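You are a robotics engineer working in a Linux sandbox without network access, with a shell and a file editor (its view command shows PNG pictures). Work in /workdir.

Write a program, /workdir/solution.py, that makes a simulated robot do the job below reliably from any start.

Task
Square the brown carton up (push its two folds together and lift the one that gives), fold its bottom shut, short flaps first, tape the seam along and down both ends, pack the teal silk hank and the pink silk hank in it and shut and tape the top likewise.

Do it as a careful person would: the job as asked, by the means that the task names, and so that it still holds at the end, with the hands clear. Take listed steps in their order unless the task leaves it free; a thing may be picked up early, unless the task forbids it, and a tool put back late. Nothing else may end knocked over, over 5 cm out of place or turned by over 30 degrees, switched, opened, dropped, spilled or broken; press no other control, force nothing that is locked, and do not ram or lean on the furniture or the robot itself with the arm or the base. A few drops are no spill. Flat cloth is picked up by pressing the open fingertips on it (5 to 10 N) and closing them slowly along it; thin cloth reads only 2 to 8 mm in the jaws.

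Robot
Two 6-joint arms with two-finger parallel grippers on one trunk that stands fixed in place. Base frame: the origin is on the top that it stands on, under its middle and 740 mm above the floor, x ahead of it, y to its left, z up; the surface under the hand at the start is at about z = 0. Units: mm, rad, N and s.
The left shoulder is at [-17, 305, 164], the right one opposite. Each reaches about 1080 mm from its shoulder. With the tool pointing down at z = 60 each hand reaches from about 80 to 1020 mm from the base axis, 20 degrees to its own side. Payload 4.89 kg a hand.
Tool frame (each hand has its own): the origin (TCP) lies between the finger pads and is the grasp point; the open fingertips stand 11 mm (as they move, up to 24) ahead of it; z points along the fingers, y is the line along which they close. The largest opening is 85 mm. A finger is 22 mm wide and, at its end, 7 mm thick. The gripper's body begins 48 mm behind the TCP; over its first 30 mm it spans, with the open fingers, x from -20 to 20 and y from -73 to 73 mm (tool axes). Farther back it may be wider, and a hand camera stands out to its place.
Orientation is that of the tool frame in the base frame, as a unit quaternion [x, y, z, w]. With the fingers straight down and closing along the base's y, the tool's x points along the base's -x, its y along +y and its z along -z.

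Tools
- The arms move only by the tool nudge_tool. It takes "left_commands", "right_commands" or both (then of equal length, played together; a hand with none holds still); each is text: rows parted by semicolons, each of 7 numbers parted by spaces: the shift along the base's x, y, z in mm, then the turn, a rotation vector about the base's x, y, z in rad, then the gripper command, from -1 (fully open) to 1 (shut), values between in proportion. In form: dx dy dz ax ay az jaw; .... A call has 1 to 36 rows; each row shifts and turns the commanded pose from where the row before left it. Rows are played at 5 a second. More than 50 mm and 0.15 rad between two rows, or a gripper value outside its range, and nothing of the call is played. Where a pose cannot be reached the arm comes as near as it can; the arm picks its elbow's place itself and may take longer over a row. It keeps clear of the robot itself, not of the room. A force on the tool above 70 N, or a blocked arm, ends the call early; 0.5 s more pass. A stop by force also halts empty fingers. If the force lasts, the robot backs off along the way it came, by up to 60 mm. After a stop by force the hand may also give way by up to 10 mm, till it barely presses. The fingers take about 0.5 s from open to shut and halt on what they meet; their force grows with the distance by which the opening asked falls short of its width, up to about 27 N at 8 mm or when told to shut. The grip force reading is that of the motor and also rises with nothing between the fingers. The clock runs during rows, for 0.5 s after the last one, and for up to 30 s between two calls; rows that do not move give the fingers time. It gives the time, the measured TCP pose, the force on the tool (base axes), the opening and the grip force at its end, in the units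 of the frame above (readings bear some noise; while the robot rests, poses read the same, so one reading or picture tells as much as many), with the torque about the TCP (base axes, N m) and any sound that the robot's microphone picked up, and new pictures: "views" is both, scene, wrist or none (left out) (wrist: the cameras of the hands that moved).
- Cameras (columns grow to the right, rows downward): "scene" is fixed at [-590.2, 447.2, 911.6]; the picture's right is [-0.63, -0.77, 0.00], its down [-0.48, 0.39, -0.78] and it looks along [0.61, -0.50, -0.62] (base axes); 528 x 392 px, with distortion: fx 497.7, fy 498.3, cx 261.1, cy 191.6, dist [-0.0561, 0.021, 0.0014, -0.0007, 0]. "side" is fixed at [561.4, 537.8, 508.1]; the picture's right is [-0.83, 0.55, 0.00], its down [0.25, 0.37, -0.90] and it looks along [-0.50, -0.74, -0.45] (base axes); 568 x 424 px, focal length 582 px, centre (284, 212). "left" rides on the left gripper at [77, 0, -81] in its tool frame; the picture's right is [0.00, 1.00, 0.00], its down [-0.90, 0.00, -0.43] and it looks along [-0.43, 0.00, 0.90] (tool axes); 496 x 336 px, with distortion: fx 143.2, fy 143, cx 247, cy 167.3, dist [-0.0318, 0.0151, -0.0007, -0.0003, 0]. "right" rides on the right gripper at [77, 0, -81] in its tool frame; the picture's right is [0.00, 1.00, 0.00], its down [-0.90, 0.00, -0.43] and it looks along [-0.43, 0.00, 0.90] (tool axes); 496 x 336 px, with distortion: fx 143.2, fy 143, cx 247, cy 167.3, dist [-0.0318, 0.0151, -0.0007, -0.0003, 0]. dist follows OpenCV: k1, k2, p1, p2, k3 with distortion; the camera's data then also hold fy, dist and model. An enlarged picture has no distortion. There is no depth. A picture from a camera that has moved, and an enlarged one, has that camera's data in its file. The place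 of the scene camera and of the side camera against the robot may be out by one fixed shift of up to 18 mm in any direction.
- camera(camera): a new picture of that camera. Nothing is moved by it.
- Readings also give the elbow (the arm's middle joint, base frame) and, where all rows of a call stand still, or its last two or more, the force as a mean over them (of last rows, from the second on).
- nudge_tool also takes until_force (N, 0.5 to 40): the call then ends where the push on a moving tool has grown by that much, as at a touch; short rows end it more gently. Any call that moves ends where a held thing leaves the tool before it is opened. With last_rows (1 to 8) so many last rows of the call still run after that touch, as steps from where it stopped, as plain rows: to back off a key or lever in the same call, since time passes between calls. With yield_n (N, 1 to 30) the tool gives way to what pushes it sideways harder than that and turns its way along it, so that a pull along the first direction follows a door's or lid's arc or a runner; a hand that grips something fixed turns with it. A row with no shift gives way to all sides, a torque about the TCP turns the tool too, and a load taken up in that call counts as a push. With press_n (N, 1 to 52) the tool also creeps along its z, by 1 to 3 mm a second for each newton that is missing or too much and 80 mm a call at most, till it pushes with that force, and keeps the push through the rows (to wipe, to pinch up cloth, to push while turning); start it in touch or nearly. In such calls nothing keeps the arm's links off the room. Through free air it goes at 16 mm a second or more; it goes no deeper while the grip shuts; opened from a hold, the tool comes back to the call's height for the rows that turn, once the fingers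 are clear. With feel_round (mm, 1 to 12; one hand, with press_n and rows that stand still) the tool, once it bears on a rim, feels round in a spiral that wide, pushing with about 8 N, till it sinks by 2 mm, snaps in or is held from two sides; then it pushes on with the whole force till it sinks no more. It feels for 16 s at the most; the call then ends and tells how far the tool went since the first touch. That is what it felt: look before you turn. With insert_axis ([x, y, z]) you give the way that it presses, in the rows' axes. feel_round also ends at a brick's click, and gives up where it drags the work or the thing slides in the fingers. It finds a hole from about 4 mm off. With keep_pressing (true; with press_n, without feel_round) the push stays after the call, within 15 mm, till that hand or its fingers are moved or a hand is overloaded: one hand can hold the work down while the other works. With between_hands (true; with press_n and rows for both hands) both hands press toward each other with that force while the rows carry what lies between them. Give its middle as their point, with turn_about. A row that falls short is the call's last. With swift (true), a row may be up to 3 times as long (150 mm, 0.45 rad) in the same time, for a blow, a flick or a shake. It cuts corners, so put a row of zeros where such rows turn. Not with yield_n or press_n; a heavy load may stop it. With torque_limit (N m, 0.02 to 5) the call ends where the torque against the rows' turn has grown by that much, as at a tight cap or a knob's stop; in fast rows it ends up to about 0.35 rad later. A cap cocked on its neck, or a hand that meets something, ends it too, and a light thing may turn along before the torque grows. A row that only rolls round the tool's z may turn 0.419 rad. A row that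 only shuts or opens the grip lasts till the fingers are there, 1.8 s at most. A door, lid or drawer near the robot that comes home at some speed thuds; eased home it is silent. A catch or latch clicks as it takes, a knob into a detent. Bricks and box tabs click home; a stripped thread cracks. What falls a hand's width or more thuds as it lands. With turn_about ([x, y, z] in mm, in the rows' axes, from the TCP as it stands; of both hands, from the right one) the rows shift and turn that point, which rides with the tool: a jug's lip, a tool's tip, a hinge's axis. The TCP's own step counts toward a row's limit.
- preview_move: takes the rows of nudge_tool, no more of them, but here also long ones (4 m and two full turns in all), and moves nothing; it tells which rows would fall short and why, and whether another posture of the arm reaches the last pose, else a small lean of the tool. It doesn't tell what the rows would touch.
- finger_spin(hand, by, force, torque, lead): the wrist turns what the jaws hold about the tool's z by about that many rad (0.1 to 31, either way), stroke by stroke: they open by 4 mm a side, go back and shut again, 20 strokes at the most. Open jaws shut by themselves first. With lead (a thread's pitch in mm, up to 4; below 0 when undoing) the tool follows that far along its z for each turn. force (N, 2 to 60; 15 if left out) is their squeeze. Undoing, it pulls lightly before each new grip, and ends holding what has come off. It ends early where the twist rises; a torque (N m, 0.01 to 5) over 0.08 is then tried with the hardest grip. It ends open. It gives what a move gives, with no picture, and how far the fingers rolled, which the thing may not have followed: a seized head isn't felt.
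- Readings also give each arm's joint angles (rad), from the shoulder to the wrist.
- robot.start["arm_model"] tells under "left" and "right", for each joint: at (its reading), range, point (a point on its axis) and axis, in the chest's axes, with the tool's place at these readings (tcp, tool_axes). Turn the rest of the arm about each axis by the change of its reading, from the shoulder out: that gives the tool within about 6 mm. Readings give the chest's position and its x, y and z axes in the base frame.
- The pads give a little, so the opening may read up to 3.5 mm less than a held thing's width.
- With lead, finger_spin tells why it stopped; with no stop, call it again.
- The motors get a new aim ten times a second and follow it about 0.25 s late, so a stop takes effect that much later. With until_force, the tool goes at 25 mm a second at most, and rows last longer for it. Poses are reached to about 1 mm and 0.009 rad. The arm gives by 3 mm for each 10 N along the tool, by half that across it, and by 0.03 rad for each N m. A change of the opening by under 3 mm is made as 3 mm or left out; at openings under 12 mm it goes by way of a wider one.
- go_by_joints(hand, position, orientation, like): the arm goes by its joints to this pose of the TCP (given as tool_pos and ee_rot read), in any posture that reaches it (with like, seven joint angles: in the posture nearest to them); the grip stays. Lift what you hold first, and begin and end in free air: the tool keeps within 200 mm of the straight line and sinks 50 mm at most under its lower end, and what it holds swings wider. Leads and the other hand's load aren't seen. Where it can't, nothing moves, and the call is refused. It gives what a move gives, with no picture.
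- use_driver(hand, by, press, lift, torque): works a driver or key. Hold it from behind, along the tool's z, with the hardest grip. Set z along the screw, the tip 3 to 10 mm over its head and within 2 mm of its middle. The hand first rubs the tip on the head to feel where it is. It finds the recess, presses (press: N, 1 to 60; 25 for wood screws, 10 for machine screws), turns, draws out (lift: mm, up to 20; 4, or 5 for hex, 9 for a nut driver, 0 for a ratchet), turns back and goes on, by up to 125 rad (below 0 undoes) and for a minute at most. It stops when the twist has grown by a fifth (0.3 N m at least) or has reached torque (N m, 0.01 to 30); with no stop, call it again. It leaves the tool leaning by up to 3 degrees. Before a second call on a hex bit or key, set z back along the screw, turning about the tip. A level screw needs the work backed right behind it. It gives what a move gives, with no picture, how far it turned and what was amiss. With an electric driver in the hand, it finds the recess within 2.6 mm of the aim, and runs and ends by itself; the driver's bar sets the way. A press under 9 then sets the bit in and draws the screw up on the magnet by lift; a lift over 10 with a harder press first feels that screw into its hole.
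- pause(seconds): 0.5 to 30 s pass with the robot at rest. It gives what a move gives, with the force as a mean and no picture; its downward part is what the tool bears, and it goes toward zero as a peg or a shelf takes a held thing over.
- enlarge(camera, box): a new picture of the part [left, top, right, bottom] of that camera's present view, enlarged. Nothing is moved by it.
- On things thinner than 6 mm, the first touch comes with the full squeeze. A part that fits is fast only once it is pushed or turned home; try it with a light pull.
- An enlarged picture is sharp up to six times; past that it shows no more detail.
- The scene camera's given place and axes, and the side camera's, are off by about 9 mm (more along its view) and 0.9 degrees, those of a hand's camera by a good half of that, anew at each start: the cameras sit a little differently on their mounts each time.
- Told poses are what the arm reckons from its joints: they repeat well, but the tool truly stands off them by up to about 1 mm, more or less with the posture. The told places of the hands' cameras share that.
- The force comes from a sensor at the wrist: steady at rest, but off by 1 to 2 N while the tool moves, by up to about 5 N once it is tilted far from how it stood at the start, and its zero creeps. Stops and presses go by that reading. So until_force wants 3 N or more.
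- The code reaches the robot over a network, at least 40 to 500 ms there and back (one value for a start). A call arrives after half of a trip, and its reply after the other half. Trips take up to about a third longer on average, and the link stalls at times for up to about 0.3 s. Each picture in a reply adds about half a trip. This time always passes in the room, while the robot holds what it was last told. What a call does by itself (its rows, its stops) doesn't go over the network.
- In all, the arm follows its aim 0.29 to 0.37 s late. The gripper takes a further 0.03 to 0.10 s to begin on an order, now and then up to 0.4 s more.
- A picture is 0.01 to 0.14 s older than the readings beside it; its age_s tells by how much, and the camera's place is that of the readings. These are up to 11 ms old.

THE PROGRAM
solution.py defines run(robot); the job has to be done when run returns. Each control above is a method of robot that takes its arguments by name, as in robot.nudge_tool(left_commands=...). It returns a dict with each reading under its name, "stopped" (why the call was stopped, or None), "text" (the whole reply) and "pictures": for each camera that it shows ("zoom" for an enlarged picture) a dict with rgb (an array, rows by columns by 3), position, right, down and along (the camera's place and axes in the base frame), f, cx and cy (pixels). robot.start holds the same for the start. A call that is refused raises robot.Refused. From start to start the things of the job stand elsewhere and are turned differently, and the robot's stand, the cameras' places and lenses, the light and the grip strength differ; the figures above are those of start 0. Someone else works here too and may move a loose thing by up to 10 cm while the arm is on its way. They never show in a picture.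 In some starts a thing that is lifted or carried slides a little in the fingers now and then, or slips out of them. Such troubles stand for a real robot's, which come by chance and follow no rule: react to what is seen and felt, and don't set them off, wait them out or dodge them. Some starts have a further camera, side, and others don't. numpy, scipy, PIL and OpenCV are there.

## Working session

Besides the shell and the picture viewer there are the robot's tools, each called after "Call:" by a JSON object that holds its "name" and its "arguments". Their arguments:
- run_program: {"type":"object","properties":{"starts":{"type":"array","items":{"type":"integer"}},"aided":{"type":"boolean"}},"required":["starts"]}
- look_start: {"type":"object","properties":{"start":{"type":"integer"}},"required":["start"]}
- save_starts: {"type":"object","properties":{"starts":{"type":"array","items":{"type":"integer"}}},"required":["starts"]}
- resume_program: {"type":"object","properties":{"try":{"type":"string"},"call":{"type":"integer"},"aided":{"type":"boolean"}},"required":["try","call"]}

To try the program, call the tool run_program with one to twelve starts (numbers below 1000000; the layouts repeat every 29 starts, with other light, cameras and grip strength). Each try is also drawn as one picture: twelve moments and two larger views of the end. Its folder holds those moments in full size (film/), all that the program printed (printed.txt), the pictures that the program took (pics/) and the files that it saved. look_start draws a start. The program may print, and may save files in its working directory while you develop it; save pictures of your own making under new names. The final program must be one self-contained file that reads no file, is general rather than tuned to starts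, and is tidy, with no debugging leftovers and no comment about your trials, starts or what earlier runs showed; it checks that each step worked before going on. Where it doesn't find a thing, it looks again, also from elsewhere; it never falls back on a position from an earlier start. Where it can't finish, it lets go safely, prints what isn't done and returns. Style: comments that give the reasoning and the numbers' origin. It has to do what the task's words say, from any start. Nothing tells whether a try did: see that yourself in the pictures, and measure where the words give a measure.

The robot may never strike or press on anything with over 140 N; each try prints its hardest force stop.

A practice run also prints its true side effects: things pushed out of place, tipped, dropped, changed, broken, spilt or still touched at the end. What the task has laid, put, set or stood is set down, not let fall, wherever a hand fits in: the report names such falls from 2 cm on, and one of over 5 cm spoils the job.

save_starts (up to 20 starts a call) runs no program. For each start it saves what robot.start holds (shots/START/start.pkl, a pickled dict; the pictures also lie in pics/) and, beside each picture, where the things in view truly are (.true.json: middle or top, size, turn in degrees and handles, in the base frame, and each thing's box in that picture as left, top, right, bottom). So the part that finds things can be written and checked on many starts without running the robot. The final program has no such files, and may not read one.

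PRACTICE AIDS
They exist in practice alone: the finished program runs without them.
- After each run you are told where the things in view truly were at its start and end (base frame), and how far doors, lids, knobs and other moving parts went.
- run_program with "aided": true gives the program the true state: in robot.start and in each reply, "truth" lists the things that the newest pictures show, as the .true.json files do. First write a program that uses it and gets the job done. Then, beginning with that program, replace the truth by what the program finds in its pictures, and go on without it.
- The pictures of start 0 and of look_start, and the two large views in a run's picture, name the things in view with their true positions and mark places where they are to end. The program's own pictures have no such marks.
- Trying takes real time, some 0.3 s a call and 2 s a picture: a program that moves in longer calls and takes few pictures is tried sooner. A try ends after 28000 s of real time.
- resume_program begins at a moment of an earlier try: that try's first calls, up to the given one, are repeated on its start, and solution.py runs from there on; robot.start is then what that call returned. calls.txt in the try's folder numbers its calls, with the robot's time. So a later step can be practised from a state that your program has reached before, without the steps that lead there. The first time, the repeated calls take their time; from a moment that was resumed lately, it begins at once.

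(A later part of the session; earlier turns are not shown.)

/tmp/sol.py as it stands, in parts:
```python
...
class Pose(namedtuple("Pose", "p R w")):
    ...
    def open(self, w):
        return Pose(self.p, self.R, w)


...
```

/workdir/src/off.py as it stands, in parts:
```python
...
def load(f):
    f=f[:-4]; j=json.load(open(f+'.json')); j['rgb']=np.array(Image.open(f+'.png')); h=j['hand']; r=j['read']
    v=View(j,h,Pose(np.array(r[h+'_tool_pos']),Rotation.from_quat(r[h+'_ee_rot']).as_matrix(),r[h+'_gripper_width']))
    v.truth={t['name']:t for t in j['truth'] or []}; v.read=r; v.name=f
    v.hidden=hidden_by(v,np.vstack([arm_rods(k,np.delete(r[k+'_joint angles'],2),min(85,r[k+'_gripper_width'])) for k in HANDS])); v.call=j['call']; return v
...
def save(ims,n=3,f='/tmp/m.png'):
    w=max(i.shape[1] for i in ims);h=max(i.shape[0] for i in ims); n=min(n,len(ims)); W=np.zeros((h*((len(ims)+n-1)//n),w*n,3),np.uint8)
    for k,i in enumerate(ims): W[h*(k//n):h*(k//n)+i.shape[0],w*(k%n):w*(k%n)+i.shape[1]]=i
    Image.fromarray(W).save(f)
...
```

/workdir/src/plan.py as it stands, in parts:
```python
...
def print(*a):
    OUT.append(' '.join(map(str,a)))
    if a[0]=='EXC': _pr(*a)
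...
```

Call:
{"name": "run_program", "arguments": {"starts": [3001,3002,3003,3004,3005,3006,3007,3008,3009,3010,3011,3012]}}

```text
start 3001: the program ran to its end; ended at 821 s after 397 calls; force stops 0; side effects: none; picture: runs/096_start3001/film.png
truly, at the start (base frame, mm): brown carton middle [115.0, -170.0, 2.0], turned -90.0 degrees; teal silk hank middle [124.0, 77.0, 27.0], turned 94.0 degrees; brown carton inside top [75.0, -170.0, 79.0], turned -90.0 degrees; pink silk hank middle [210.0, 83.0, 27.0], turned 94.0 degrees; carton leaflet middle [480.0, -200.0, 133.0], turned -90.0 degrees; red tape gun middle [151.0, -570.0, 29.0], turned 0.0 degrees; brown carton left top flap middle [195.0, -135.0, 8.0], turned to 0.0 degrees (shut 90.0, open 0.0); brown carton right top flap middle [195.0, -355.0, 4.0], turned to -0.0 degrees (shut 90.0, open 0.0); brown carton back top flap middle [199.0, -320.0, 11.0], turned to 0.0 degrees (shut 90.0, open 0.0); brown carton front top flap middle [199.0, -170.0, 2.0], turned to 0.0 degrees (shut 90.0, open 0.0); order board middle [167.0, 80.0, 3.0], turned 4.0 degrees; brown carton left wall middle [115.0, -135.0, 8.0], turned to 2.0 degrees (shut 90.0, open 0.0); brown carton back wall middle [115.0, -320.0, 11.0], turned to 178.0 degrees (shut 90.0, open 0.0)
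truly, at the end (base frame, mm): brown carton middle [245.0, -217.0, 47.0], turned -179.0 degrees; teal silk hank middle [274.0, -137.0, 27.0], turned 91.0 degrees; brown carton inside top [244.0, -141.0, 8.0], turned -179.0 degrees; pink silk hank middle [214.0, -138.0, 27.0], turned 91.0 degrees; carton leaflet middle [481.0, -199.0, 133.0], turned -90.0 degrees; blue towel middle [291.0, 369.0, 21.0], its own corners [[232.0, 279.0, 9.0], [267.0, 335.0, 1.0], [324.0, 449.0, 1.0], [223.0, 344.0, 1.0]], 18% lying open; brown carton left top flap middle [317.0, -140.0, 88.0], turned to 92.0 degrees (shut 90.0, open 0.0); brown carton front top flap middle [245.0, -179.0, 93.0], turned to 90.3 degrees (shut 90.0, open 0.0); brown carton left wall middle [355.0, -139.0, 47.0], turned to 89.5 degrees (shut 90.0, open 0.0)
truly, parts that move: brown carton left top flap turns from 90 (shut) to 0 (open) degrees: 0 at the start, 0 to 172 on the way, 92 at the end; brown carton right top flap turns from 90 (shut) to 0 (open) degrees: -0 at the start, -0 to 156.5 on the way, 90.4 at the end; brown carton back top flap turns from 90 (shut) to 0 (open) degrees: 0 at the start, -68.6 to 90.4 on the way, 90.3 at the end; brown carton front top flap turns from 90 (shut) to 0 (open) degrees: 0 at the start, -63.7 to 90.4 on the way, 90.3 at the end; brown carton left wall turns from 90 (shut) to 0 (open) degrees: 2 at the start, 2 to 135 on the way, 89.5 at the end; brown carton back wall turns from 90 (shut) to 0 (open) degrees: 178 at the start, 45 to 178 on the way, 90.5 at the end; brown carton back bottom flap turns from 90 (shut) to 0 (open) degrees: 0 at the start, 0 to 90.4 on the way, 90 at the end; brown carton left bottom flap turns from 90 (shut) to 0 (open) degrees: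 0 at the start, 0 to 156.6 on the way, 89.7 at the end

start 3002: the program ran to its end; ended at 747 s after 365 calls; force stops 0; side effects: none; picture: runs/096_start3002/film.png
truly, at the start (base frame, mm): brown carton middle [157.0, -165.0, 2.0], turned -90.0 degrees; teal silk hank middle [259.0, 170.0, 27.0], turned -43.0 degrees; brown carton inside top [117.0, -165.0, 79.0], turned -90.0 degrees; pink silk hank middle [200.0, 107.0, 27.0], turned -43.0 degrees; carton leaflet middle [503.0, -250.0, 133.0], turned -84.0 degrees
truly, at the end (base frame, mm): brown carton middle [201.0, -196.0, 47.0], turned 177.0 degrees; teal silk hank middle [231.0, -117.0, 27.0], turned 89.0 degrees; brown carton inside top [204.0, -119.0, 8.0], turned 177.0 degrees; pink silk hank middle [173.0, -116.0, 27.0], turned 89.0 degrees; carton leaflet middle [507.0, -252.0, 133.0], turned -85.0 degrees; blue towel middle [291.0, 369.0, 21.0], its own corners [[232.0, 279.0, 9.0], [267.0, 335.0, 1.0], [324.0, 449.0, 1.0], [224.0, 342.0, 1.0]], 18% lying open; order board middle [230.0, 138.0, 3.0], turned -133.0 degrees; brown carton left top flap middle [276.0, -123.0, 89.0], turned to 90.0 degrees (shut 90.0, open 0.0)
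truly, parts that move: brown carton back top flap turns from 90 (shut) to 0 (open) degrees: 0 at the start, -71.1 to 90.3 on the way, 90.3 at the end; brown carton back wall turns from 90 (shut) to 0 (open) degrees: 178 at the start, 45 to 178 on the way, 91.3 at the end; brown carton front top flap turns from 90 (shut) to 0 (open) degrees: 0 at the start, -66.6 to 90.3 on the way, 90.3 at the end; brown carton left top flap turns from 90 (shut) to 0 (open) degrees: 0 at the start, 0 to 164.7 on the way, 90 at the end; brown carton left wall turns from 90 (shut) to 0 (open) degrees: 2 at the start, 2 to 135 on the way, 88.7 at the end; brown carton left bottom flap turns from 90 (shut) to 0 (open) degrees: 0 at the start, 0 to 163.9 on the way, 89.7 at the end; brown carton front bottom flap turns from 90 (shut) to 0 (open) degrees: 0 at the start, 0 to 90.3 on the way, 90 at the end; brown carton back bottom flap turns from 90 (shut) to 0 (open) degrees: 0 at the start, 0 to 90.3 on the way, 90 at the end

start 3003: the program ran to its end; ended at 845 s after 396 calls; force stops 0; side effects: none; picture: runs/096_start3003/film.png
truly, at the start (base frame, mm): brown carton middle [133.0, -177.0, 2.0], turned -93.0 degrees; teal silk hank middle [248.0, 129.0, 27.0], turned -75.0 degrees; brown carton inside top [94.0, -175.0, 79.0], turned -93.0 degrees; pink silk hank middle [165.0, 106.0, 27.0], turned -75.0 degrees; carton leaflet middle [454.0, -209.0, 133.0], turned -96.0 degrees; red tape gun middle [219.0, -596.0, 29.0], turned 11.0 degrees; brown carton left top flap middle [215.0, -145.0, 8.0], turned to 0.0 degrees (shut 90.0, open 0.0); order board middle [206.0, 118.0, 3.0], turned -165.0 degrees; brown carton front top flap middle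 [217.0, -181.0, 2.0], turned to 0.0 degrees (shut 90.0, open 0.0); brown carton left wall middle [135.0, -142.0, 8.0], turned to 2.0 degrees (shut 90.0, open 0.0)
truly, at the end (base frame, mm): brown carton middle [214.0, -207.0, 47.0], turned -180.0 degrees; teal silk hank middle [243.0, -127.0, 27.0], turned -89.0 degrees; brown carton inside top [214.0, -130.0, 8.0], turned -180.0 degrees; pink silk hank middle [182.0, -127.0, 28.0], turned -89.0 degrees; carton leaflet middle [458.0, -212.0, 133.0], turned -96.0 degrees; blue towel middle [291.0, 369.0, 22.0], its own corners [[232.0, 279.0, 9.0], [267.0, 335.0, 1.0], [323.0, 449.0, 1.0], [225.0, 340.0, 1.0]], 18% lying open; brown carton left top flap middle [286.0, -131.0, 89.0], turned to 90.0 degrees (shut 90.0, open 0.0); order board middle [206.0, 118.0, 3.0], turned -165.0 degrees
truly, parts that move: brown carton left top flap turns from 90 (shut) to 0 (open) degrees: 0 at the start, 0 to 162.6 on the way, 90 at the end; brown carton front top flap turns from 90 (shut) to 0 (open) degrees: 0 at the start, -64.7 to 90.3 on the way, 90.3 at the end; brown carton left wall turns from 90 (shut) to 0 (open) degrees: 2 at the start, 2 to 134.8 on the way, 88.7 at the end; brown carton back top flap turns from 90 (shut) to 0 (open) degrees: 0 at the start, -69.2 to 90.3 on the way, 90.3 at the end; brown carton back wall turns from 90 (shut) to 0 (open) degrees: 178 at the start, 45.2 to 178 on the way, 91.3 at the end; brown carton back bottom flap turns from 90 (shut) to 0 (open) degrees: 0 at the start, 0 to 90.3 on the way, 90 at the end; brown carton front bottom flap turns from 90 (shut) to 0 (open) degrees: 0 at the start, 0 to 90.3 on the way, 90 at the end; brown carton left bottom flap turns from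 90 (shut) to 0 (open) degrees: 0 at the start, 0 to 164.3 on the way, 89.7 at the end

start 3004: the program ran to its end; ended at 873 s after 420 calls; force stops 1, the hardest at 87 N; side effects: none; picture: runs/096_start3004/film.png
truly, at the start (base frame, mm): brown carton middle [116.0, -170.0, 2.0], turned -111.0 degrees; teal silk hank middle [244.0, 153.0, 27.0], turned -73.0 degrees; brown carton inside top [79.0, -156.0, 79.0], turned -111.0 degrees; pink silk hank middle [162.0, 128.0, 27.0], turned -73.0 degrees; carton leaflet middle [489.0, -207.0, 133.0], turned -86.0 degrees; brown carton front top flap middle [194.0, -200.0, 2.0], turned to 0.0 degrees (shut 90.0, open 0.0); brown carton left top flap middle [203.0, -166.0, 8.0], turned to 0.0 degrees (shut 90.0, open 0.0); brown carton back top flap middle [141.0, -340.0, 11.0], turned to 0.0 degrees (shut 90.0, open 0.0); red tape gun middle [227.0, -606.0, 29.0], turned 2.0 degrees; brown carton left wall middle [128.0, -137.0, 8.0], turned to 2.0 degrees (shut 90.0, open 0.0)
truly, at the end (base frame, mm): brown carton middle [221.0, -196.0, 47.0], turned 179.0 degrees; teal silk hank middle [250.0, -121.0, 27.0], turned -90.0 degrees; brown carton inside top [223.0, -120.0, 8.0], turned 179.0 degrees; pink silk hank middle [191.0, -116.0, 28.0], turned 90.0 degrees; carton leaflet middle [494.0, -210.0, 133.0], turned -87.0 degrees; blue towel middle [291.0, 368.0, 21.0], its own corners [[232.0, 279.0, 9.0], [267.0, 335.0, 1.0], [324.0, 449.0, 1.0], [224.0, 340.0, 1.0]], 18% lying open; order board middle [203.0, 140.0, 3.0], turned -163.0 degrees; brown carton left top flap middle [295.0, -122.0, 89.0], turned to 90.0 degrees (shut 90.0, open 0.0)
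truly, parts that move: brown carton front top flap turns from 90 (shut) to 0 (open) degrees: 0 at the start, -70.6 to 90.3 on the way, 90.3 at the end; brown carton left top flap turns from 90 (shut) to 0 (open) degrees: 0 at the start, 0 to 163.2 on the way, 90 at the end; brown carton back top flap turns from 90 (shut) to 0 (open) degrees: 0 at the start, -65 to 90.3 on the way, 90.3 at the end; brown carton left wall turns from 90 (shut) to 0 (open) degrees: 2 at the start, 2 to 134.8 on the way, 88.7 at the end; brown carton back wall turns from 90 (shut) to 0 (open) degrees: 178 at the start, 45.2 to 178 on the way, 91.3 at the end; brown carton left bottom flap turns from 90 (shut) to 0 (open) degrees: 0 at the start, 0 to 168.8 on the way, 89.7 at the end; brown carton front bottom flap turns from 90 (shut) to 0 (open) degrees: 0 at the start, 0 to 90.3 on the way, 90 at the end; brown carton back bottom flap turns from 90 (shut) to 0 (open) degrees: 0 at the start, 0 to 90.3 on the way, 90 at the end

start 3005: the program ran to its end; ended at 830 s after 391 calls; force stops 0; side effects: none; picture: runs/096_start3005/film.png
truly, at the start (base frame, mm): brown carton middle [150.0, -186.0, 2.0], turned -70.0 degrees; teal silk hank middle [228.0, 84.0, 27.0], turned 3.0 degrees; brown carton inside top [113.0, -200.0, 79.0], turned -70.0 degrees; pink silk hank middle [232.0, -2.0, 27.0], turned 3.0 degrees; carton leaflet middle [475.0, -203.0, 133.0], turned -83.0 degrees; red tape gun middle [178.0, -561.0, 29.0], turned 7.0 degrees; brown carton left top flap middle [213.0, -126.0, 8.0], turned to 0.0 degrees (shut 90.0, open 0.0); brown carton front top flap middle [229.0, -158.0, 2.0], turned to 0.0 degrees (shut 90.0, open 0.0);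 order board middle [230.0, 41.0, 3.0], turned -87.0 degrees; brown carton back top flap middle [280.0, -298.0, 11.0], turned to 0.0 degrees (shut 90.0, open 0.0); brown carton back wall middle [201.0, -327.0, 11.0], turned to 178.0 degrees (shut 90.0, open 0.0); brown carton left wall middle [138.0, -153.0, 8.0], turned to 2.0 degrees (shut 90.0, open 0.0); brown carton back bottom flap middle [123.0, -356.0, 11.0], turned to 0.0 degrees (shut 90.0, open 0.0)
truly, at the end (base frame, mm): brown carton middle [233.0, -228.0, 47.0], turned -179.0 degrees; teal silk hank middle [262.0, -152.0, 27.0], turned 90.0 degrees; brown carton inside top [232.0, -151.0, 8.0], turned -179.0 degrees; pink silk hank middle [202.0, -150.0, 28.0], turned 91.0 degrees; carton leaflet middle [479.0, -203.0, 133.0], turned -83.0 degrees; blue towel middle [291.0, 369.0, 22.0], its own corners [[232.0, 279.0, 9.0], [267.0, 335.0, 1.0], [323.0, 449.0, 1.0], [224.0, 343.0, 1.0]], 18% lying open; brown carton left top flap middle [306.0, -150.0, 89.0], turned to 90.0 degrees (shut 90.0, open 0.0); brown carton left wall middle [344.0, -150.0, 47.0], turned to 89.9 degrees (shut 90.0, open 0.0); brown carton front top flap middle [233.0, -190.0, 93.0], turned to 90.3 degrees (shut 90.0, open 0.0)
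truly, parts that move: brown carton left top flap turns from 90 (shut) to 0 (open) degrees: 0 at the start, 0 to 163.5 on the way, 90 at the end; brown carton front top flap turns from 90 (shut) to 0 (open) degrees: 0 at the start, -68.3 to 90.3 on the way, 90.3 at the end; brown carton back top flap turns from 90 (shut) to 0 (open) degrees: 0 at the start, -69.2 to 90.3 on the way, 90.3 at the end; brown carton back wall turns from 90 (shut) to 0 (open) degrees: 178 at the start, 45 to 178 on the way, 90.1 at the end; brown carton left wall turns from 90 (shut) to 0 (open) degrees: 2 at the start, 2 to 135 on the way, 89.9 at the end; brown carton back bottom flap turns from 90 (shut) to 0 (open) degrees: 0 at the start, -0.3 to 90.3 on the way, 90 at the end; brown carton left bottom flap turns from 90 (shut) to 0 (open) degrees: 0 at the start, 0 to 168.9 on the way, 89.7 at the end; brown carton front bottom flap turns from 90 (shut) to 0 (open) degrees: 0 at the start, 0 to 90.3 on the way, 90 at the end

start 3006: the program ran to its end; ended at 937 s after 368 calls; force stops 0; side effects: none; picture: runs/096_start3006/film.png
truly, at the start (base frame, mm): brown carton middle [167.0, -210.0, 2.0], turned -123.0 degrees; teal silk hank middle [252.0, 123.0, 27.0], turned -61.0 degrees; brown carton inside top [134.0, -189.0, 79.0], turned -123.0 degrees; pink silk hank middle [176.0, 82.0, 27.0], turned -61.0 degrees; carton leaflet middle [488.0, -194.0, 133.0], turned -88.0 degrees; brown carton left top flap middle [254.0, -223.0, 8.0], turned to 0.0 degrees (shut 90.0, open 0.0); order board middle [214.0, 102.0, 3.0], turned -151.0 degrees; red tape gun middle [131.0, -615.0, 29.0], turned 23.0 degrees; brown carton left wall middle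 [186.0, -180.0, 8.0], turned to 2.0 degrees (shut 90.0, open 0.0); brown carton front top flap middle [238.0, -255.0, 2.0], turned to 0.0 degrees (shut 90.0, open 0.0)
truly, at the end (base frame, mm): brown carton middle [253.0, -227.0, 47.0], turned 179.0 degrees; teal silk hank middle [281.0, -150.0, 27.0], turned -90.0 degrees; brown carton inside top [254.0, -150.0, 8.0], turned 179.0 degrees; pink silk hank middle [224.0, -147.0, 27.0], turned -90.0 degrees; carton leaflet middle [492.0, -193.0, 133.0], turned -89.0 degrees; blue towel middle [291.0, 369.0, 21.0], its own corners [[232.0, 279.0, 9.0], [267.0, 335.0, 1.0], [323.0, 449.0, 1.0], [224.0, 341.0, 1.0]], 18% lying open; brown carton left top flap middle [327.0, -151.0, 89.0], turned to 90.0 degrees (shut 90.0, open 0.0); brown carton front top flap middle [254.0, -189.0, 93.0], turned to 90.3 degrees (shut 90.0, open 0.0); brown carton left wall middle [365.0, -151.0, 47.0], turned to 89.2 degrees (shut 90.0, open 0.0); order board middle [214.0, 102.0, 3.0], turned -151.0 degrees
truly, parts that move: brown carton left top flap turns from 90 (shut) to 0 (open) degrees: 0 at the start, 0 to 164.5 on the way, 90 at the end; brown carton left wall turns from 90 (shut) to 0 (open) degrees: 2 at the start, 2 to 134.9 on the way, 89.2 at the end; brown carton front top flap turns from 90 (shut) to 0 (open) degrees: 0 at the start, -67.8 to 90.3 on the way, 90.3 at the end; brown carton back top flap turns from 90 (shut) to 0 (open) degrees: 0 at the start, -69.7 to 90.3 on the way, 90.3 at the end; brown carton back wall turns from 90 (shut) to 0 (open) degrees: 178 at the start, 45.1 to 178 on the way, 90.8 at the end; brown carton left bottom flap turns from 90 (shut) to 0 (open) degrees: 0 at the start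, 0 to 163.5 on the way, 89.7 at the end; brown carton front bottom flap turns from 90 (shut) to 0 (open) degrees: 0 at the start, 0 to 90.3 on the way, 90 at the end; brown carton back bottom flap turns from 90 (shut) to 0 (open) degrees: 0 at the start, 0 to 90.3 on the way, 90 at the end

start 3007: the program ran to its end; ended at 780 s after 381 calls; force stops 0; side effects: none; picture: runs/096_start3007/film.png
truly, at the start (base frame, mm): brown carton middle [138.0, -182.0, 2.0], turned -83.0 degrees; teal silk hank middle [231.0, 94.0, 27.0], turned -125.0 degrees; brown carton inside top [98.0, -187.0, 79.0], turned -83.0 degrees; pink silk hank middle [160.0, 144.0, 27.0], turned -125.0 degrees; carton leaflet middle [501.0, -244.0, 133.0], turned -108.0 degrees; red tape gun middle [202.0, -604.0, 29.0], turned -6.0 degrees; brown carton back top flap middle [238.0, -322.0, 11.0], turned to 0.0 degrees (shut 90.0, open 0.0)
truly, at the end (base frame, mm): brown carton middle [264.0, -217.0, 47.0], turned -179.0 degrees; teal silk hank middle [292.0, -139.0, 27.0], turned -89.0 degrees; brown carton inside top [264.0, -140.0, 8.0], turned -179.0 degrees; pink silk hank middle [232.0, -138.0, 28.0], turned -89.0 degrees; carton leaflet middle [503.0, -246.0, 133.0], turned -107.0 degrees; blue towel middle [291.0, 369.0, 22.0], its own corners [[232.0, 279.0, 9.0], [267.0, 335.0, 1.0], [323.0, 449.0, 1.0], [225.0, 340.0, 1.0]], 18% lying open; brown carton left top flap middle [337.0, -140.0, 89.0], turned to 90.0 degrees (shut 90.0, open 0.0); brown carton front top flap middle [264.0, -179.0, 93.0], turned to 90.3 degrees (shut 90.0, open 0.0); brown carton left wall middle [375.0, -139.0, 47.0], turned to 89.4 degrees (shut 90.0,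 open 0.0); order board middle [196.0, 119.0, 3.0], turned 145.0 degrees
truly, parts that move: brown carton back top flap turns from 90 (shut) to 0 (open) degrees: 0 at the start, -64.9 to 90.3 on the way, 90.3 at the end; brown carton back wall turns from 90 (shut) to 0 (open) degrees: 178 at the start, 45.1 to 178 on the way, 90.6 at the end; brown carton front top flap turns from 90 (shut) to 0 (open) degrees: 0 at the start, -70.6 to 90.3 on the way, 90.3 at the end; brown carton left top flap turns from 90 (shut) to 0 (open) degrees: 0 at the start, 0 to 165 on the way, 90 at the end; brown carton back bottom flap turns from 90 (shut) to 0 (open) degrees: 0 at the start, 0 to 90.3 on the way, 90 at the end; brown carton left wall turns from 90 (shut) to 0 (open) degrees: 2 at the start, 2 to 134.9 on the way, 89.4 at the end; brown carton front bottom flap turns from 90 (shut) to 0 (open) degrees: 0 at the start, 0 to 90.3 on the way, 90 at the end; brown carton left bottom flap turns from 90 (shut) to 0 (open) degrees: 0 at the start, 0 to 166.1 on the way, 89.7 at the end

start 3008: the program ran to its end; ended at 912 s after 425 calls; force stops 0; side effects: none; picture: runs/096_start3008/film.png
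truly, at the start (base frame, mm): brown carton middle [189.0, -142.0, 2.0], turned -83.0 degrees; teal silk hank middle [179.0, 101.0, 27.0], turned 107.0 degrees; brown carton inside top [149.0, -147.0, 79.0], turned -83.0 degrees; pink silk hank middle [262.0, 126.0, 27.0], turned 107.0 degrees; carton leaflet middle [463.0, -268.0, 133.0], turned -80.0 degrees; brown carton back top flap middle [290.0, -281.0, 11.0], turned to 0.0 degrees (shut 90.0, open 0.0); brown carton right top flap middle [290.0, -317.0, 4.0], turned to -0.0 degrees (shut 90.0, open 0.0); brown carton back wall middle [206.0, -291.0, 11.0], turned to 178.0 degrees (shut 90.0, open 0.0)
truly, at the end (base frame, mm): brown carton middle [204.0, -217.0, 47.0], turned 180.0 degrees; teal silk hank middle [233.0, -142.0, 27.0], turned 91.0 degrees; brown carton inside top [204.0, -141.0, 8.0], turned 180.0 degrees; pink silk hank middle [174.0, -139.0, 27.0], turned 91.0 degrees; carton leaflet middle [469.0, -267.0, 133.0], turned -81.0 degrees; blue towel middle [291.0, 369.0, 21.0], its own corners [[232.0, 279.0, 9.0], [267.0, 335.0, 1.0], [325.0, 450.0, 1.0], [222.0, 344.0, 1.0]], 18% lying open; brown carton left top flap middle [277.0, -141.0, 89.0], turned to 90.0 degrees (shut 90.0, open 0.0); order board middle [221.0, 113.0, 3.0], turned 17.0 degrees
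truly, parts that move: brown carton back top flap turns from 90 (shut) to 0 (open) degrees: 0 at the start, -69 to 90.3 on the way, 90.3 at the end; brown carton right top flap turns from 90 (shut) to 0 (open) degrees: -0 at the start, -0 to 165 on the way, 90 at the end; brown carton back wall turns from 90 (shut) to 0 (open) degrees: 178 at the start, 45.2 to 178 on the way, 91 at the end; brown carton back bottom flap turns from 90 (shut) to 0 (open) degrees: 0 at the start, 0 to 90.3 on the way, 90 at the end; brown carton front top flap turns from 90 (shut) to 0 (open) degrees: 0 at the start, -69.8 to 90.3 on the way, 90.3 at the end; brown carton left top flap turns from 90 (shut) to 0 (open) degrees: 0 at the start, 0 to 166.5 on the way, 90 at the end; brown carton left wall turns from 90 (shut) to 0 (open) degrees: 2 at the start, 2 to 134.8 on the way, 89 at the end; brown carton front bottom flap turns from 90 (shut) to 0 (open) degrees: 0 at the start, 0 to 90.3 on the way, 90 at the end

start 3009: the program ran to its end; ended at 872 s after 381 calls; force stops 0; side effects: none; picture: runs/096_start3009/film.png
truly, at the start (base frame, mm): brown carton middle [172.0, -151.0, 2.0], turned -84.0 degrees; teal silk hank middle [165.0, 100.0, 27.0], turned 119.0 degrees; brown carton inside top [132.0, -156.0, 79.0], turned -84.0 degrees; pink silk hank middle [240.0, 141.0, 27.0], turned 119.0 degrees; carton leaflet middle [501.0, -191.0, 133.0], turned -91.0 degrees; brown carton back top flap middle [271.0, -291.0, 11.0], turned to 0.0 degrees (shut 90.0, open 0.0); brown carton back wall middle [188.0, -300.0, 11.0], turned to 178.0 degrees (shut 90.0, open 0.0); red tape gun middle [224.0, -606.0, 29.0], turned -15.0 degrees; brown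 carton front top flap middle [255.0, -142.0, 2.0], turned to 0.0 degrees (shut 90.0, open 0.0); brown carton left top flap middle [247.0, -108.0, 8.0], turned to 0.0 degrees (shut 90.0, open 0.0); brown carton back bottom flap middle [105.0, -309.0, 11.0], turned to 0.0 degrees (shut 90.0, open 0.0)
truly, at the end (base frame, mm): brown carton middle [252.0, -217.0, 47.0], turned 179.0 degrees; teal silk hank middle [279.0, -139.0, 27.0], turned 90.0 degrees; brown carton inside top [252.0, -140.0, 8.0], turned 179.0 degrees; pink silk hank middle [221.0, -138.0, 28.0], turned 90.0 degrees; carton leaflet middle [503.0, -196.0, 133.0], turned -92.0 degrees; blue towel middle [291.0, 369.0, 21.0], its own corners [[232.0, 279.0, 9.0], [267.0, 335.0, 1.0], [324.0, 449.0, 1.0], [224.0, 341.0, 1.0]], 18% lying open; brown carton left top flap middle [325.0, -141.0, 89.0], turned to 90.0 degrees (shut 90.0, open 0.0); brown carton front top flap middle [252.0, -179.0, 93.0], turned to 90.3 degrees (shut 90.0, open 0.0); brown carton left wall middle [363.0, -141.0, 47.0], turned to 89.3 degrees (shut 90.0, open 0.0); order board middle [202.0, 121.0, 3.0], turned 29.0 degrees
truly, parts that move: brown carton back top flap turns from 90 (shut) to 0 (open) degrees: 0 at the start, -63.6 to 90.3 on the way, 90.3 at the end; brown carton back wall turns from 90 (shut) to 0 (open) degrees: 178 at the start, 45.2 to 178 on the way, 90.7 at the end; brown carton front top flap turns from 90 (shut) to 0 (open) degrees: 0 at the start, -68.9 to 90.3 on the way, 90.3 at the end; brown carton left top flap turns from 90 (shut) to 0 (open) degrees: 0 at the start, 0 to 162.5 on the way, 90 at the end; brown carton back bottom flap turns from 90 (shut) to 0 (open) degrees: 0 at the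 start, 0 to 90.3 on the way, 90 at the end; brown carton left wall turns from 90 (shut) to 0 (open) degrees: 2 at the start, 2 to 134.8 on the way, 89.3 at the end; brown carton left bottom flap turns from 90 (shut) to 0 (open) degrees: 0 at the start, 0 to 171.9 on the way, 89.7 at the end; brown carton front bottom flap turns from 90 (shut) to 0 (open) degrees: 0 at the start, 0 to 90.3 on the way, 90 at the end

start 3010: the program ran to its end; ended at 848 s after 368 calls; force stops 0; side effects: none; picture: runs/096_start3010/film.png
truly, at the start (base frame, mm): brown carton middle [105.0, -209.0, 2.0], turned -91.0 degrees; teal silk hank middle [192.0, 159.0, 27.0], turned 33.0 degrees; brown carton inside top [66.0, -208.0, 79.0], turned -91.0 degrees; pink silk hank middle [238.0, 86.0, 27.0], turned 33.0 degrees; carton leaflet middle [459.0, -255.0, 133.0], turned -84.0 degrees; red tape gun middle [200.0, -591.0, 29.0], turned -3.0 degrees; brown carton back top flap middle [186.0, -360.0, 11.0], turned to 0.0 degrees (shut 90.0, open 0.0); brown carton left top flap middle [186.0, -175.0, 8.0], turned to 0.0 degrees (shut 90.0, open 0.0); order board middle [215.0, 122.0, 3.0], turned -57.0 degrees; brown carton front top flap middle [189.0, -211.0, 2.0], turned to 0.0 degrees (shut 90.0, open 0.0); brown carton left wall middle [106.0, -174.0, 8.0], turned to 2.0 degrees (shut 90.0, open 0.0)
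truly, at the end (base frame, mm): brown carton middle [200.0, -208.0, 47.0], turned 178.0 degrees; teal silk hank middle [232.0, -134.0, 27.0], turned 89.0 degrees; brown carton inside top [203.0, -131.0, 8.0], turned 178.0 degrees; pink silk hank middle [172.0, -129.0, 27.0], turned 89.0 degrees; carton leaflet middle [465.0, -256.0, 133.0], turned -85.0 degrees; blue towel middle [291.0, 369.0, 21.0], its own corners [[232.0, 279.0, 9.0], [267.0, 335.0, 1.0], [325.0, 450.0, 1.0], [223.0, 344.0, 1.0]], 18% lying open; order board middle [215.0, 122.0, 3.0], turned -57.0 degrees; brown carton left top flap middle [275.0, -134.0, 89.0], turned to 90.0 degrees (shut 90.0, open 0.0)
truly, parts that move: brown carton back top flap turns from 90 (shut) to 0 (open) degrees: 0 at the start, -69.6 to 90.3 on the way, 90.3 at the end; brown carton left top flap turns from 90 (shut) to 0 (open) degrees: 0 at the start, 0 to 161.5 on the way, 90 at the end; brown carton front top flap turns from 90 (shut) to 0 (open) degrees: 0 at the start, -67.2 to 90.3 on the way, 90.3 at the end; brown carton left wall turns from 90 (shut) to 0 (open) degrees: 2 at the start, 2 to 134.8 on the way, 88.4 at the end; brown carton back wall turns from 90 (shut) to 0 (open) degrees: 178 at the start, 45.2 to 178 on the way, 91.6 at the end; brown carton right bottom flap turns from 90 (shut) to 0 (open) degrees: -0 at the start, -0 to 163 on the way, 89.7 at the end; brown carton left bottom flap turns from 90 (shut) to 0 (open) degrees: 0 at the start, 0 to 166.6 on the way, 89.7 at the end; brown carton front bottom flap turns from 90 (shut) to 0 (open) degrees: 0 at the start, 0 to 90.3 on the way, 90 at the end

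start 3011: the program ran to its end; ended at 775 s after 370 calls; force stops 0; side effects: none; picture: runs/096_start3011/film.png
truly, at the start (base frame, mm): brown carton middle [187.0, -170.0, 2.0], turned -81.0 degrees; teal silk hank middle [233.0, 33.0, 27.0], turned -173.0 degrees; brown carton inside top [148.0, -176.0, 79.0], turned -81.0 degrees; pink silk hank middle [223.0, 119.0, 27.0], turned -173.0 degrees; carton leaflet middle [458.0, -186.0, 133.0], turned -90.0 degrees; brown carton left top flap middle [260.0, -122.0, 8.0], turned to 0.0 degrees (shut 90.0, open 0.0); brown carton front top flap middle [270.0, -156.0, 2.0], turned to 0.0 degrees (shut 90.0, open 0.0); order board middle [228.0, 76.0, 3.0], turned 97.0 degrees; brown carton left wall middle [182.0, -135.0, 8.0], turned to 2.0 degrees (shut 90.0, open 0.0); brown carton back top flap middle [294.0, -304.0, 11.0], turned to 0.0 degrees (shut 90.0, open 0.0); brown carton back wall middle [212.0, -318.0, 11.0], turned to 178.0 degrees (shut 90.0, open 0.0)
truly, at the end (base frame, mm): brown carton middle [203.0, -208.0, 47.0], turned 180.0 degrees; teal silk hank middle [231.0, -133.0, 27.0], turned -90.0 degrees; brown carton inside top [203.0, -132.0, 8.0], turned 180.0 degrees; pink silk hank middle [173.0, -130.0, 27.0], turned -89.0 degrees; carton leaflet middle [463.0, -189.0, 133.0], turned -90.0 degrees; blue towel middle [291.0, 369.0, 21.0], its own corners [[232.0, 279.0, 9.0], [267.0, 335.0, 1.0], [324.0, 449.0, 1.0], [223.0, 343.0, 1.0]], 18% lying open; brown carton left top flap middle [276.0, -133.0, 89.0], turned to 90.0 degrees (shut 90.0, open 0.0)
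truly, parts that move: brown carton left top flap turns from 90 (shut) to 0 (open) degrees: 0 at the start, 0 to 164.9 on the way, 90 at the end; brown carton front top flap turns from 90 (shut) to 0 (open) degrees: 0 at the start, -66.8 to 90.3 on the way, 90.3 at the end; brown carton left wall turns from 90 (shut) to 0 (open) degrees: 2 at the start, 2 to 135 on the way, 89 at the end; brown carton back top flap turns from 90 (shut) to 0 (open) degrees: 0 at the start, -70.8 to 90.3 on the way, 90.3 at the end; brown carton back wall turns from 90 (shut) to 0 (open) degrees: 178 at the start, 45 to 178 on the way, 91 at the end; brown carton back bottom flap turns from 90 (shut) to 0 (open) degrees: 0 at the start, 0 to 90.3 on the way, 90 at the end; brown carton front bottom flap turns from 90 (shut) to 0 (open) degrees: 0 at the start, 0 to 90.3 on the way, 90 at the end; brown carton left bottom flap turns from 90 (shut) to 0 (open) degrees: 0 at the start, 0 to 165.6 on the way, 89.7 at the end

start 3012: the program ran to its end; ended at 771 s after 369 calls; force stops 0; side effects: none; picture: runs/096_start3012/film.png
truly, at the start (base frame, mm): teal silk hank middle [233.0, 85.0, 27.0], turned -91.0 degrees; brown carton inside top [116.0, -176.0, 79.0], turned -85.0 degrees; pink silk hank middle [147.0, 87.0, 27.0], turned -91.0 degrees; carton leaflet middle [482.0, -247.0, 133.0], turned -78.0 degrees; brown carton back top flap middle [253.0, -314.0, 11.0], turned to 0.0 degrees (shut 90.0, open 0.0); brown carton back wall middle [169.0, -322.0, 11.0], turned to 178.0 degrees (shut 90.0, open 0.0); brown carton front top flap middle [239.0, -164.0, 2.0], turned to 0.0 degrees (shut 90.0, open 0.0); brown carton left top flap middle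 [231.0, -130.0, 8.0], turned to 0.0 degrees (shut 90.0, open 0.0); red tape gun middle [137.0, -580.0, 29.0], turned 11.0 degrees; order board middle [190.0, 86.0, 3.0], turned 179.0 degrees; brown carton right bottom flap middle [93.0, -364.0, 4.0], turned to -0.0 degrees (shut 90.0, open 0.0); brown carton back bottom flap middle [86.0, -329.0, 11.0], turned to 0.0 degrees (shut 90.0, open 0.0); brown carton left wall middle [152.0, -137.0, 8.0], turned to 2.0 degrees (shut 90.0, open 0.0)
truly, at the end (base frame, mm): brown carton middle [207.0, -206.0, 47.0], turned -180.0 degrees; teal silk hank middle [236.0, -129.0, 27.0], turned -89.0 degrees; brown carton inside top [207.0, -129.0, 8.0], turned -180.0 degrees; pink silk hank middle [175.0, -126.0, 28.0], turned -89.0 degrees; carton leaflet middle [484.0, -243.0, 133.0], turned -79.0 degrees; blue towel middle [291.0, 369.0, 22.0], its own corners [[232.0, 279.0, 9.0], [267.0, 335.0, 1.0], [323.0, 449.0, 1.0], [225.0, 340.0, 1.0]], 18% lying open; brown carton left top flap middle [279.0, -129.0, 89.0], turned to 90.0 degrees (shut 90.0, open 0.0)
truly, parts that move: brown carton back top flap turns from 90 (shut) to 0 (open) degrees: 0 at the start, -70.2 to 90.3 on the way, 90.3 at the end; brown carton back wall turns from 90 (shut) to 0 (open) degrees: 178 at the start, 45.1 to 178 on the way, 90.9 at the end; brown carton front top flap turns from 90 (shut) to 0 (open) degrees: 0 at the start, -65.5 to 90.3 on the way, 90.3 at the end; brown carton left top flap turns from 90 (shut) to 0 (open) degrees: 0 at the start, 0 to 164.3 on the way, 90 at the end; brown carton right bottom flap turns from 90 (shut) to 0 (open) degrees: -0 at the start, -0 to 161.8 on the way, 89.7 at the end; brown carton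 back bottom flap turns from 90 (shut) to 0 (open) degrees: 0 at the start, 0 to 90.3 on the way, 90 at the end; brown carton left wall turns from 90 (shut) to 0 (open) degrees: 2 at the start, 2 to 134.9 on the way, 89.1 at the end; brown carton left bottom flap turns from 90 (shut) to 0 (open) degrees: 0 at the start, 0 to 166.9 on the way, 89.7 at the end
```

```bash
cd /workdir && cp solution.py bak/final_096.py; for d in runs/096_*; do echo "== $d: printed [$(cat $d/printed.txt 2>/dev/null | head -3)] pics $(ls $d/pics/*.png | wc -l)"; done; head -5 runs/096_start3004/calls.txt | cut -c1-200; ls runs/096_start3004/pics | head -8; grep -il 'force' runs/096_start3004/calls.txt; grep -n -i -E 'stop|left the tool|thud' runs/096_start30*/calls.txt | cut -c1-220 | head -40; cat src/replay.py
```

```text
== runs/096_start3001: printed [] pics 142
== runs/096_start3002: printed [] pics 132
== runs/096_start3003: printed [] pics 139
== runs/096_start3004: printed [] pics 149
== runs/096_start3005: printed [] pics 140
== runs/096_start3006: printed [] pics 132
== runs/096_start3007: printed [] pics 136
== runs/096_start3008: printed [] pics 158
== runs/096_start3009: printed [] pics 136
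== runs/096_start3010: printed [] pics 132
== runs/096_start3011: printed [] pics 132
== runs/096_start3012: printed [] pics 132
1 1.1 s pause
2 4.0 s nudge_tool
3 4.2 s camera
4 4.4 s camera
5 7.5 s nudge_tool
000_left.json
000_left.png
000_right.json
000_right.png
000_scene.json
000_scene.png
000_side.json
000_side.png
exec(open('/workdir/src/off.py').read())
from collections import defaultdict
S=defaultdict(list); N=defaultdict(list); rng=np.random.default_rng(0)
for d,name,calls,ms,anywhere,get in finds(sys.argv[1]):
    if len(calls)>2 and calls[0]>10 or len(sys.argv)>2 and sys.argv[2] not in name: continue
    j,vs,models,T=get(); FITS.clear(); t=time.time(); r=j.find(name,vs,models,anywhere); text,f,err=verdict(name,T)
    key=(text.split()[0],anywhere); S[key].append((f.share,f.doubt,abs(err[:2]).max(),abs(err[2]),time.time()-t))
    if r is None or abs(err).max()>6: print(d,calls[-2:],anywhere,'NONE' if r is None else '',text)
    if not anywhere:
        p=j.at(name)
        for k in range(4):
            q=Place(p.c+rng.uniform(30,90)*heading(rng.uniform(0,360))[0],p.yaw+rng.uniform(-5,5)); j.expect(name,q); FITS.clear(); r=j.find(name,vs,models,False)
            N[key].append(bool(r and r.place.near(q,15,6)))
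for k,v in sorted(S.items()): v=np.array(v); print(k,len(v),'share',v[:,0].min().round(2),np.median(v[:,0]).round(2),'max doubt,err,yaw,time',v[:,1:].max(0),'missed moves',sum(N[k]),len(N[k]))
```

View /workdir/runs/096_start3004/film.png

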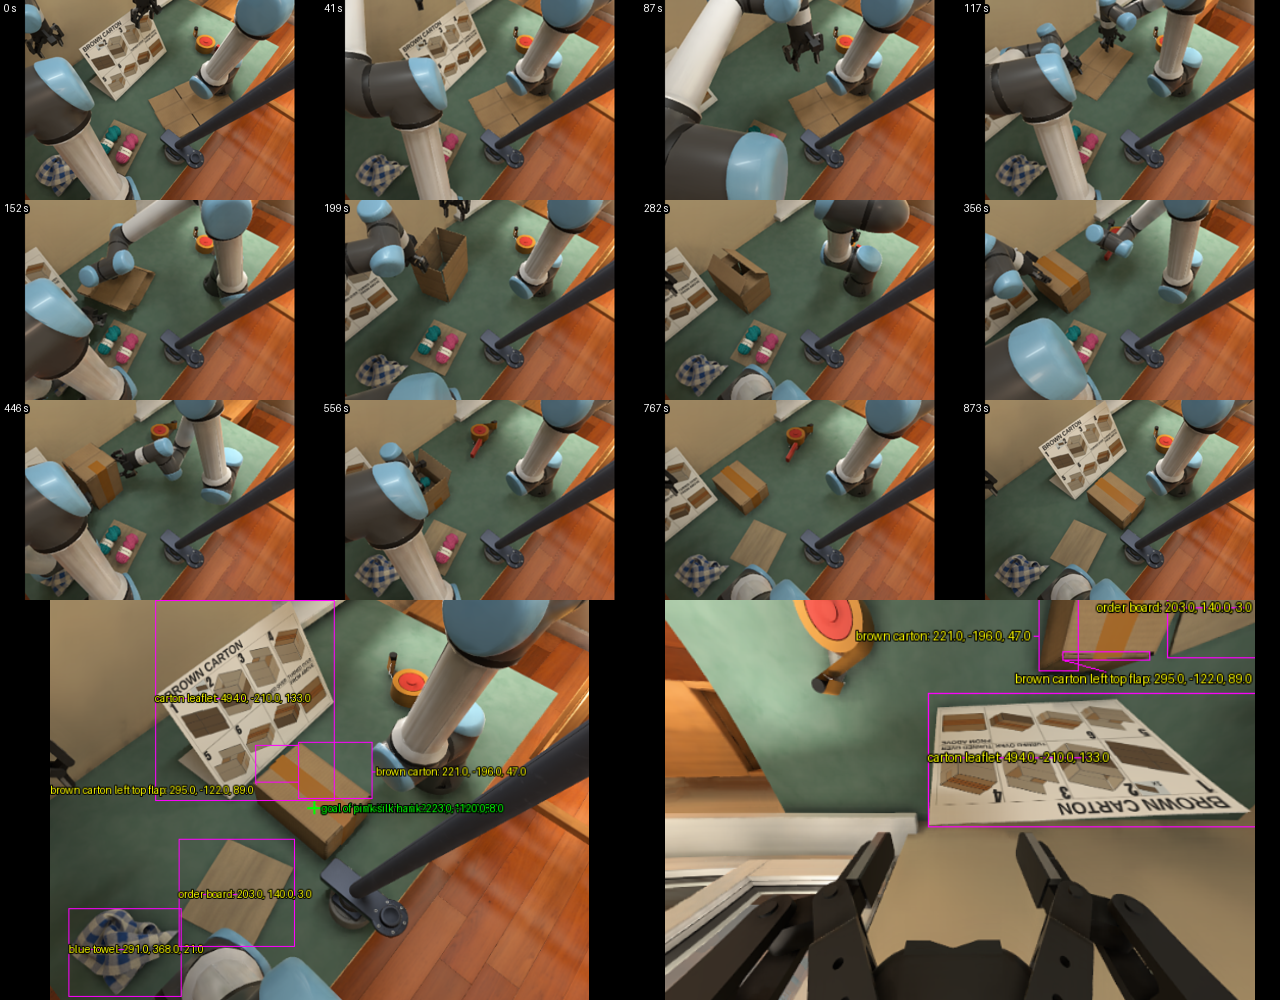

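```bash
cd /workdir && ls runs/096_start3002/pics | sed -n '9,14p;60,66p'; cat runs/096_start3002/pics/$(ls runs/096_start3002/pics | grep zoom.*json | head -1); echo; python3 - <<'E'
import glob,json,difflib,re,numpy as np
def seq(d):
    L=[l.split() for l in open(d+'/calls.txt') if l.strip()]
    return ''.join(l[3][0] for l in L),L
ref,_=seq('runs/096_start3002')
for d in sorted(glob.glob('runs/096_*')):
    s,L=seq(d)
    ops=[(o,a1,b1,b2-b1-(a2-a1),L[min(b1,len(L)-1)][1]) for o,a1,a2,b1,b2 in difflib.SequenceMatcher(None,ref,s,autojunk=False).get_opcodes() if o!='equal']
    print(d[-4:],[f'ref{a}@#{b}({t}s):{n:+d}' for o,a,b,n,t in ops if abs(n)>2])
E
```

```text
003_left.json
003_left.png
004_right.json
004_right.png
007_left.json
007_left.png
081_zoom.png
082_zoom.json
082_zoom.png
086_zoom.json
086_zoom.png
087_zoom.json
087_zoom.png
{"position": [502.7, -248.4, 495.9], "right": [-1.0, 0.0006, -0.0003], "down": [0.0004, 0.9052, 0.4252], "along": [0.0006, 0.4252, -0.9052], "f": 165.3, "cx": 238.0, "cy": 195.8, "age_s": 0.027}
3001 ['ref172@#174(373.0s):+15', 'ref212@#229(470.8s):+10', 'ref217@#245(499.6s):+3']
3002 []
3003 ['ref242@#247(524.9s):+12', 'ref327@#343(744.6s):+14']
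3004 ['ref163@#164(344.6s):+28', 'ref212@#241(500.8s):+10', 'ref219@#258(530.9s):+3', 'ref287@#329(677.2s):+11']
3005 ['ref91@#92(187.6s):+9', 'ref132@#143(295.9s):+12']
3006 []
3007 ['ref198@#201(413.9s):+9']
3008 ['ref237@#238(516.8s):+59']
3009 ['ref198@#201(465.8s):+9']
3010 []
3011 []
3012 []
```

```bash
cd /workdir && python3 - <<'E'
import glob,json,numpy as np
from PIL import Image,ImageDraw
rows=[]
for d in sorted(glob.glob('runs/096_*')):
    hits={320:[],246:[]}
    for f in sorted(glob.glob(d+'/pics/*_zoom.json')):
        j=json.load(open(f))
        for z in hits:
            if abs(j['position'][2]-z)<2.5 and abs(abs(j['along'][0])-.43)<.04 and abs(j['along'][1])<.06: hits[z].append(f[:-5]+'.png')
    print(d[-4:],{z:[x.split('/')[-1][:3] for x in v] for z,v in hits.items()})
    rows.append((d[-4:],hits[320][-2:]+hits[246][-2:]))
for k in range(2):
    im=Image.new('RGB',(4*330,6*224))
    for r,(n,fs) in enumerate(rows[6*k:6*k+6]):
        for c,f in enumerate(fs):
            t=Image.open(f).convert('RGB').resize((330,224)); ImageDraw.Draw(t).text((3,3),n+' '+['bottom near','bottom far','top near','top far'][c],fill='yellow'); im.paste(t,(330*c,224*r))
    im.save(f'/tmp/tape096_{k}.png')
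for n,a,b in(('3004',150,200),('3008',228,305),('3003',236,262),('3001',160,192)):
    print(n,[(f.split('/')[-1][:5],np.round(json.load(open(f))['position']).astype(int).tolist()) for f in sorted(glob.glob(f'runs/096_start{n}/pics/*.json')) if a<=int(f.split('/')[-1][:3])<=b])
E
sed -n 150,196p runs/096_start3004/calls.txt | awk '{printf "%s:%s%s ",$1,$2,substr($4,1,1)}'; echo;  sed -n 318,350p runs/096_start3004/calls.txt | awk '{printf "%s:%s%s ",$1,$2,substr($4,1,1)}'
```

```text
3001 {320: ['209', '210'], 246: ['387', '388']}
3002 {320: ['206', '207'], 246: ['354', '355']}
3003 {320: ['212', '213'], 246: ['373', '374']}
3004 {320: ['239', '240'], 246: ['410', '411']}
3005 {320: ['234', '235'], 246: ['380', '382']}
3006 {320: ['213', '214'], 246: ['361', '362']}
3007 {320: ['211', '212'], 246: ['370', '371']}
3008 {320: ['209', '210'], 246: ['417', '418']}
3009 {320: ['213', '214'], 246: ['372', '373']}
3010 {320: ['213', '214'], 246: ['359', '360']}
3011 {320: ['211', '212'], 246: ['358', '359']}
3012 {320: ['209', '210'], 246: ['356', '357']}
3004 [('156_z', [442, 64, 452]), ('157_z', [364, -276, 430]), ('160_z', [265, -595, 431]), ('162_z', [294, -347, 430]), ('165_z', [282, -519, 214]), ('174_z', [521, -450, 431]), ('176_z', [423, -220, 430]), ('179_z', [443, 58, 452]), ('180_z', [364, -283, 431]), ('184_z', [467, -379, 213]), ('190_r', [623, -111, 305]), ('195_r', [514, -115, 378])]
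3008 [('228_z', [484, -239, 186]), ('236_z', [441, 66, 430]), ('237_z', [359, -277, 430]), ('240_z', [462, 162, 280]), ('241_z', [458, -151, 280]), ('246_z', [441, 66, 430]), ('247_z', [360, -276, 431]), ('249_z', [182, 102, 430]), ('252_z', [387, -38, 431]), ('254_z', [263, 128, 430]), ('256_z', [381, -92, 430]), ('260_z', [199, 45, 212]), ('269_z', [442, 67, 431]), ('270_z', [361, -274, 430]), ('272_z', [471, 67, 430]), ('273_z', [391, -274, 431]), ('275_z', [264, 127, 431]), ('277_z', [380, -94, 429]), ('281_z', [282, 70, 212]), ('287_z', [443, 69, 431]), ('288_z', [362, -275, 430]), ('290_z', [363, 228, 480]), ('292_z', [166, 229, 480]), ('294_z', [166, 30, 480]), ('297_z', [363, 32, 481]), ('299_z', [305, 191, 479]), ('301_z', [108, 193, 481]), ('303_z', [107, 63, 481]), ('305_z', [305, -6, 480])]
3003 [('240_z', [439, 64, 431]), ('241_z', [359, -274, 430]), ('245_z', [460, 162, 280]), ('246_z', [458, -149, 280]), ('251_z', [438, 66, 431]), ('252_z', [360, -272, 430]), ('254_z', [247, 128, 431]), ('256_z', [382, -83, 430]), ('259_z', [165, 105, 430]), ('261_z', [375, -30, 430])]
3001 [('162_z', [189, -559, 431]), ('164_z', [251, -317, 430]), ('167_z', [141, -532, 230]), ('176_z', [521, -450, 431]), ('178_z', [422, -219, 431]), ('181_z', [434, 74, 452]), ('182_z', [355, -267, 430]), ('186_z', [462, -377, 213]), ('191_r', [618, -92, 304])]
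150:300.8e 151:301.1e 152:312.5n 153:313.6n 154:315.9n 155:316.1e 156:319.3n 157:322.9n 158:324.6n 159:328.4n 160:328.5c 161:330.2n 162:338.1n 163:339.3n 164:339.4c 165:344.6n 166:345.9n 167:353.8n 168:355.1n 169:356.3n 170:357.4n 171:361.8n 172:362.1e 173:362.3e 174:370.3n 175:370.4e 176:373.1n 177:373.2e 178:375.6n 179:375.8e 180:378.2n 181:378.4e 182:383.2n 183:383.3e 184:386.0n 185:386.1e 186:388.4n 187:388.5e 188:391.6n 189:391.7e 190:396.8n 191:399.0n 192:401.6n 193:404.7n 194:406.4n 195:410.9n 196:412.9n 
318:653.4n 319:655.6n 320:658.8n 321:659.0e 322:659.2e 323:666.7n 324:666.9e 325:669.3n 326:669.4e 327:674.0n 328:675.6n 329:675.7e 330:677.2n 331:679.6n 332:680.7n 333:682.2n 334:684.0n 335:686.4n 336:686.5e 337:689.7n 338:689.9e 339:694.5n 340:694.6e 341:694.9e 342:702.3n 343:704.0n 344:704.1e 345:707.4n 346:710.9n 347:712.6n 348:716.6n 349:716.7c 350:718.4n 
```

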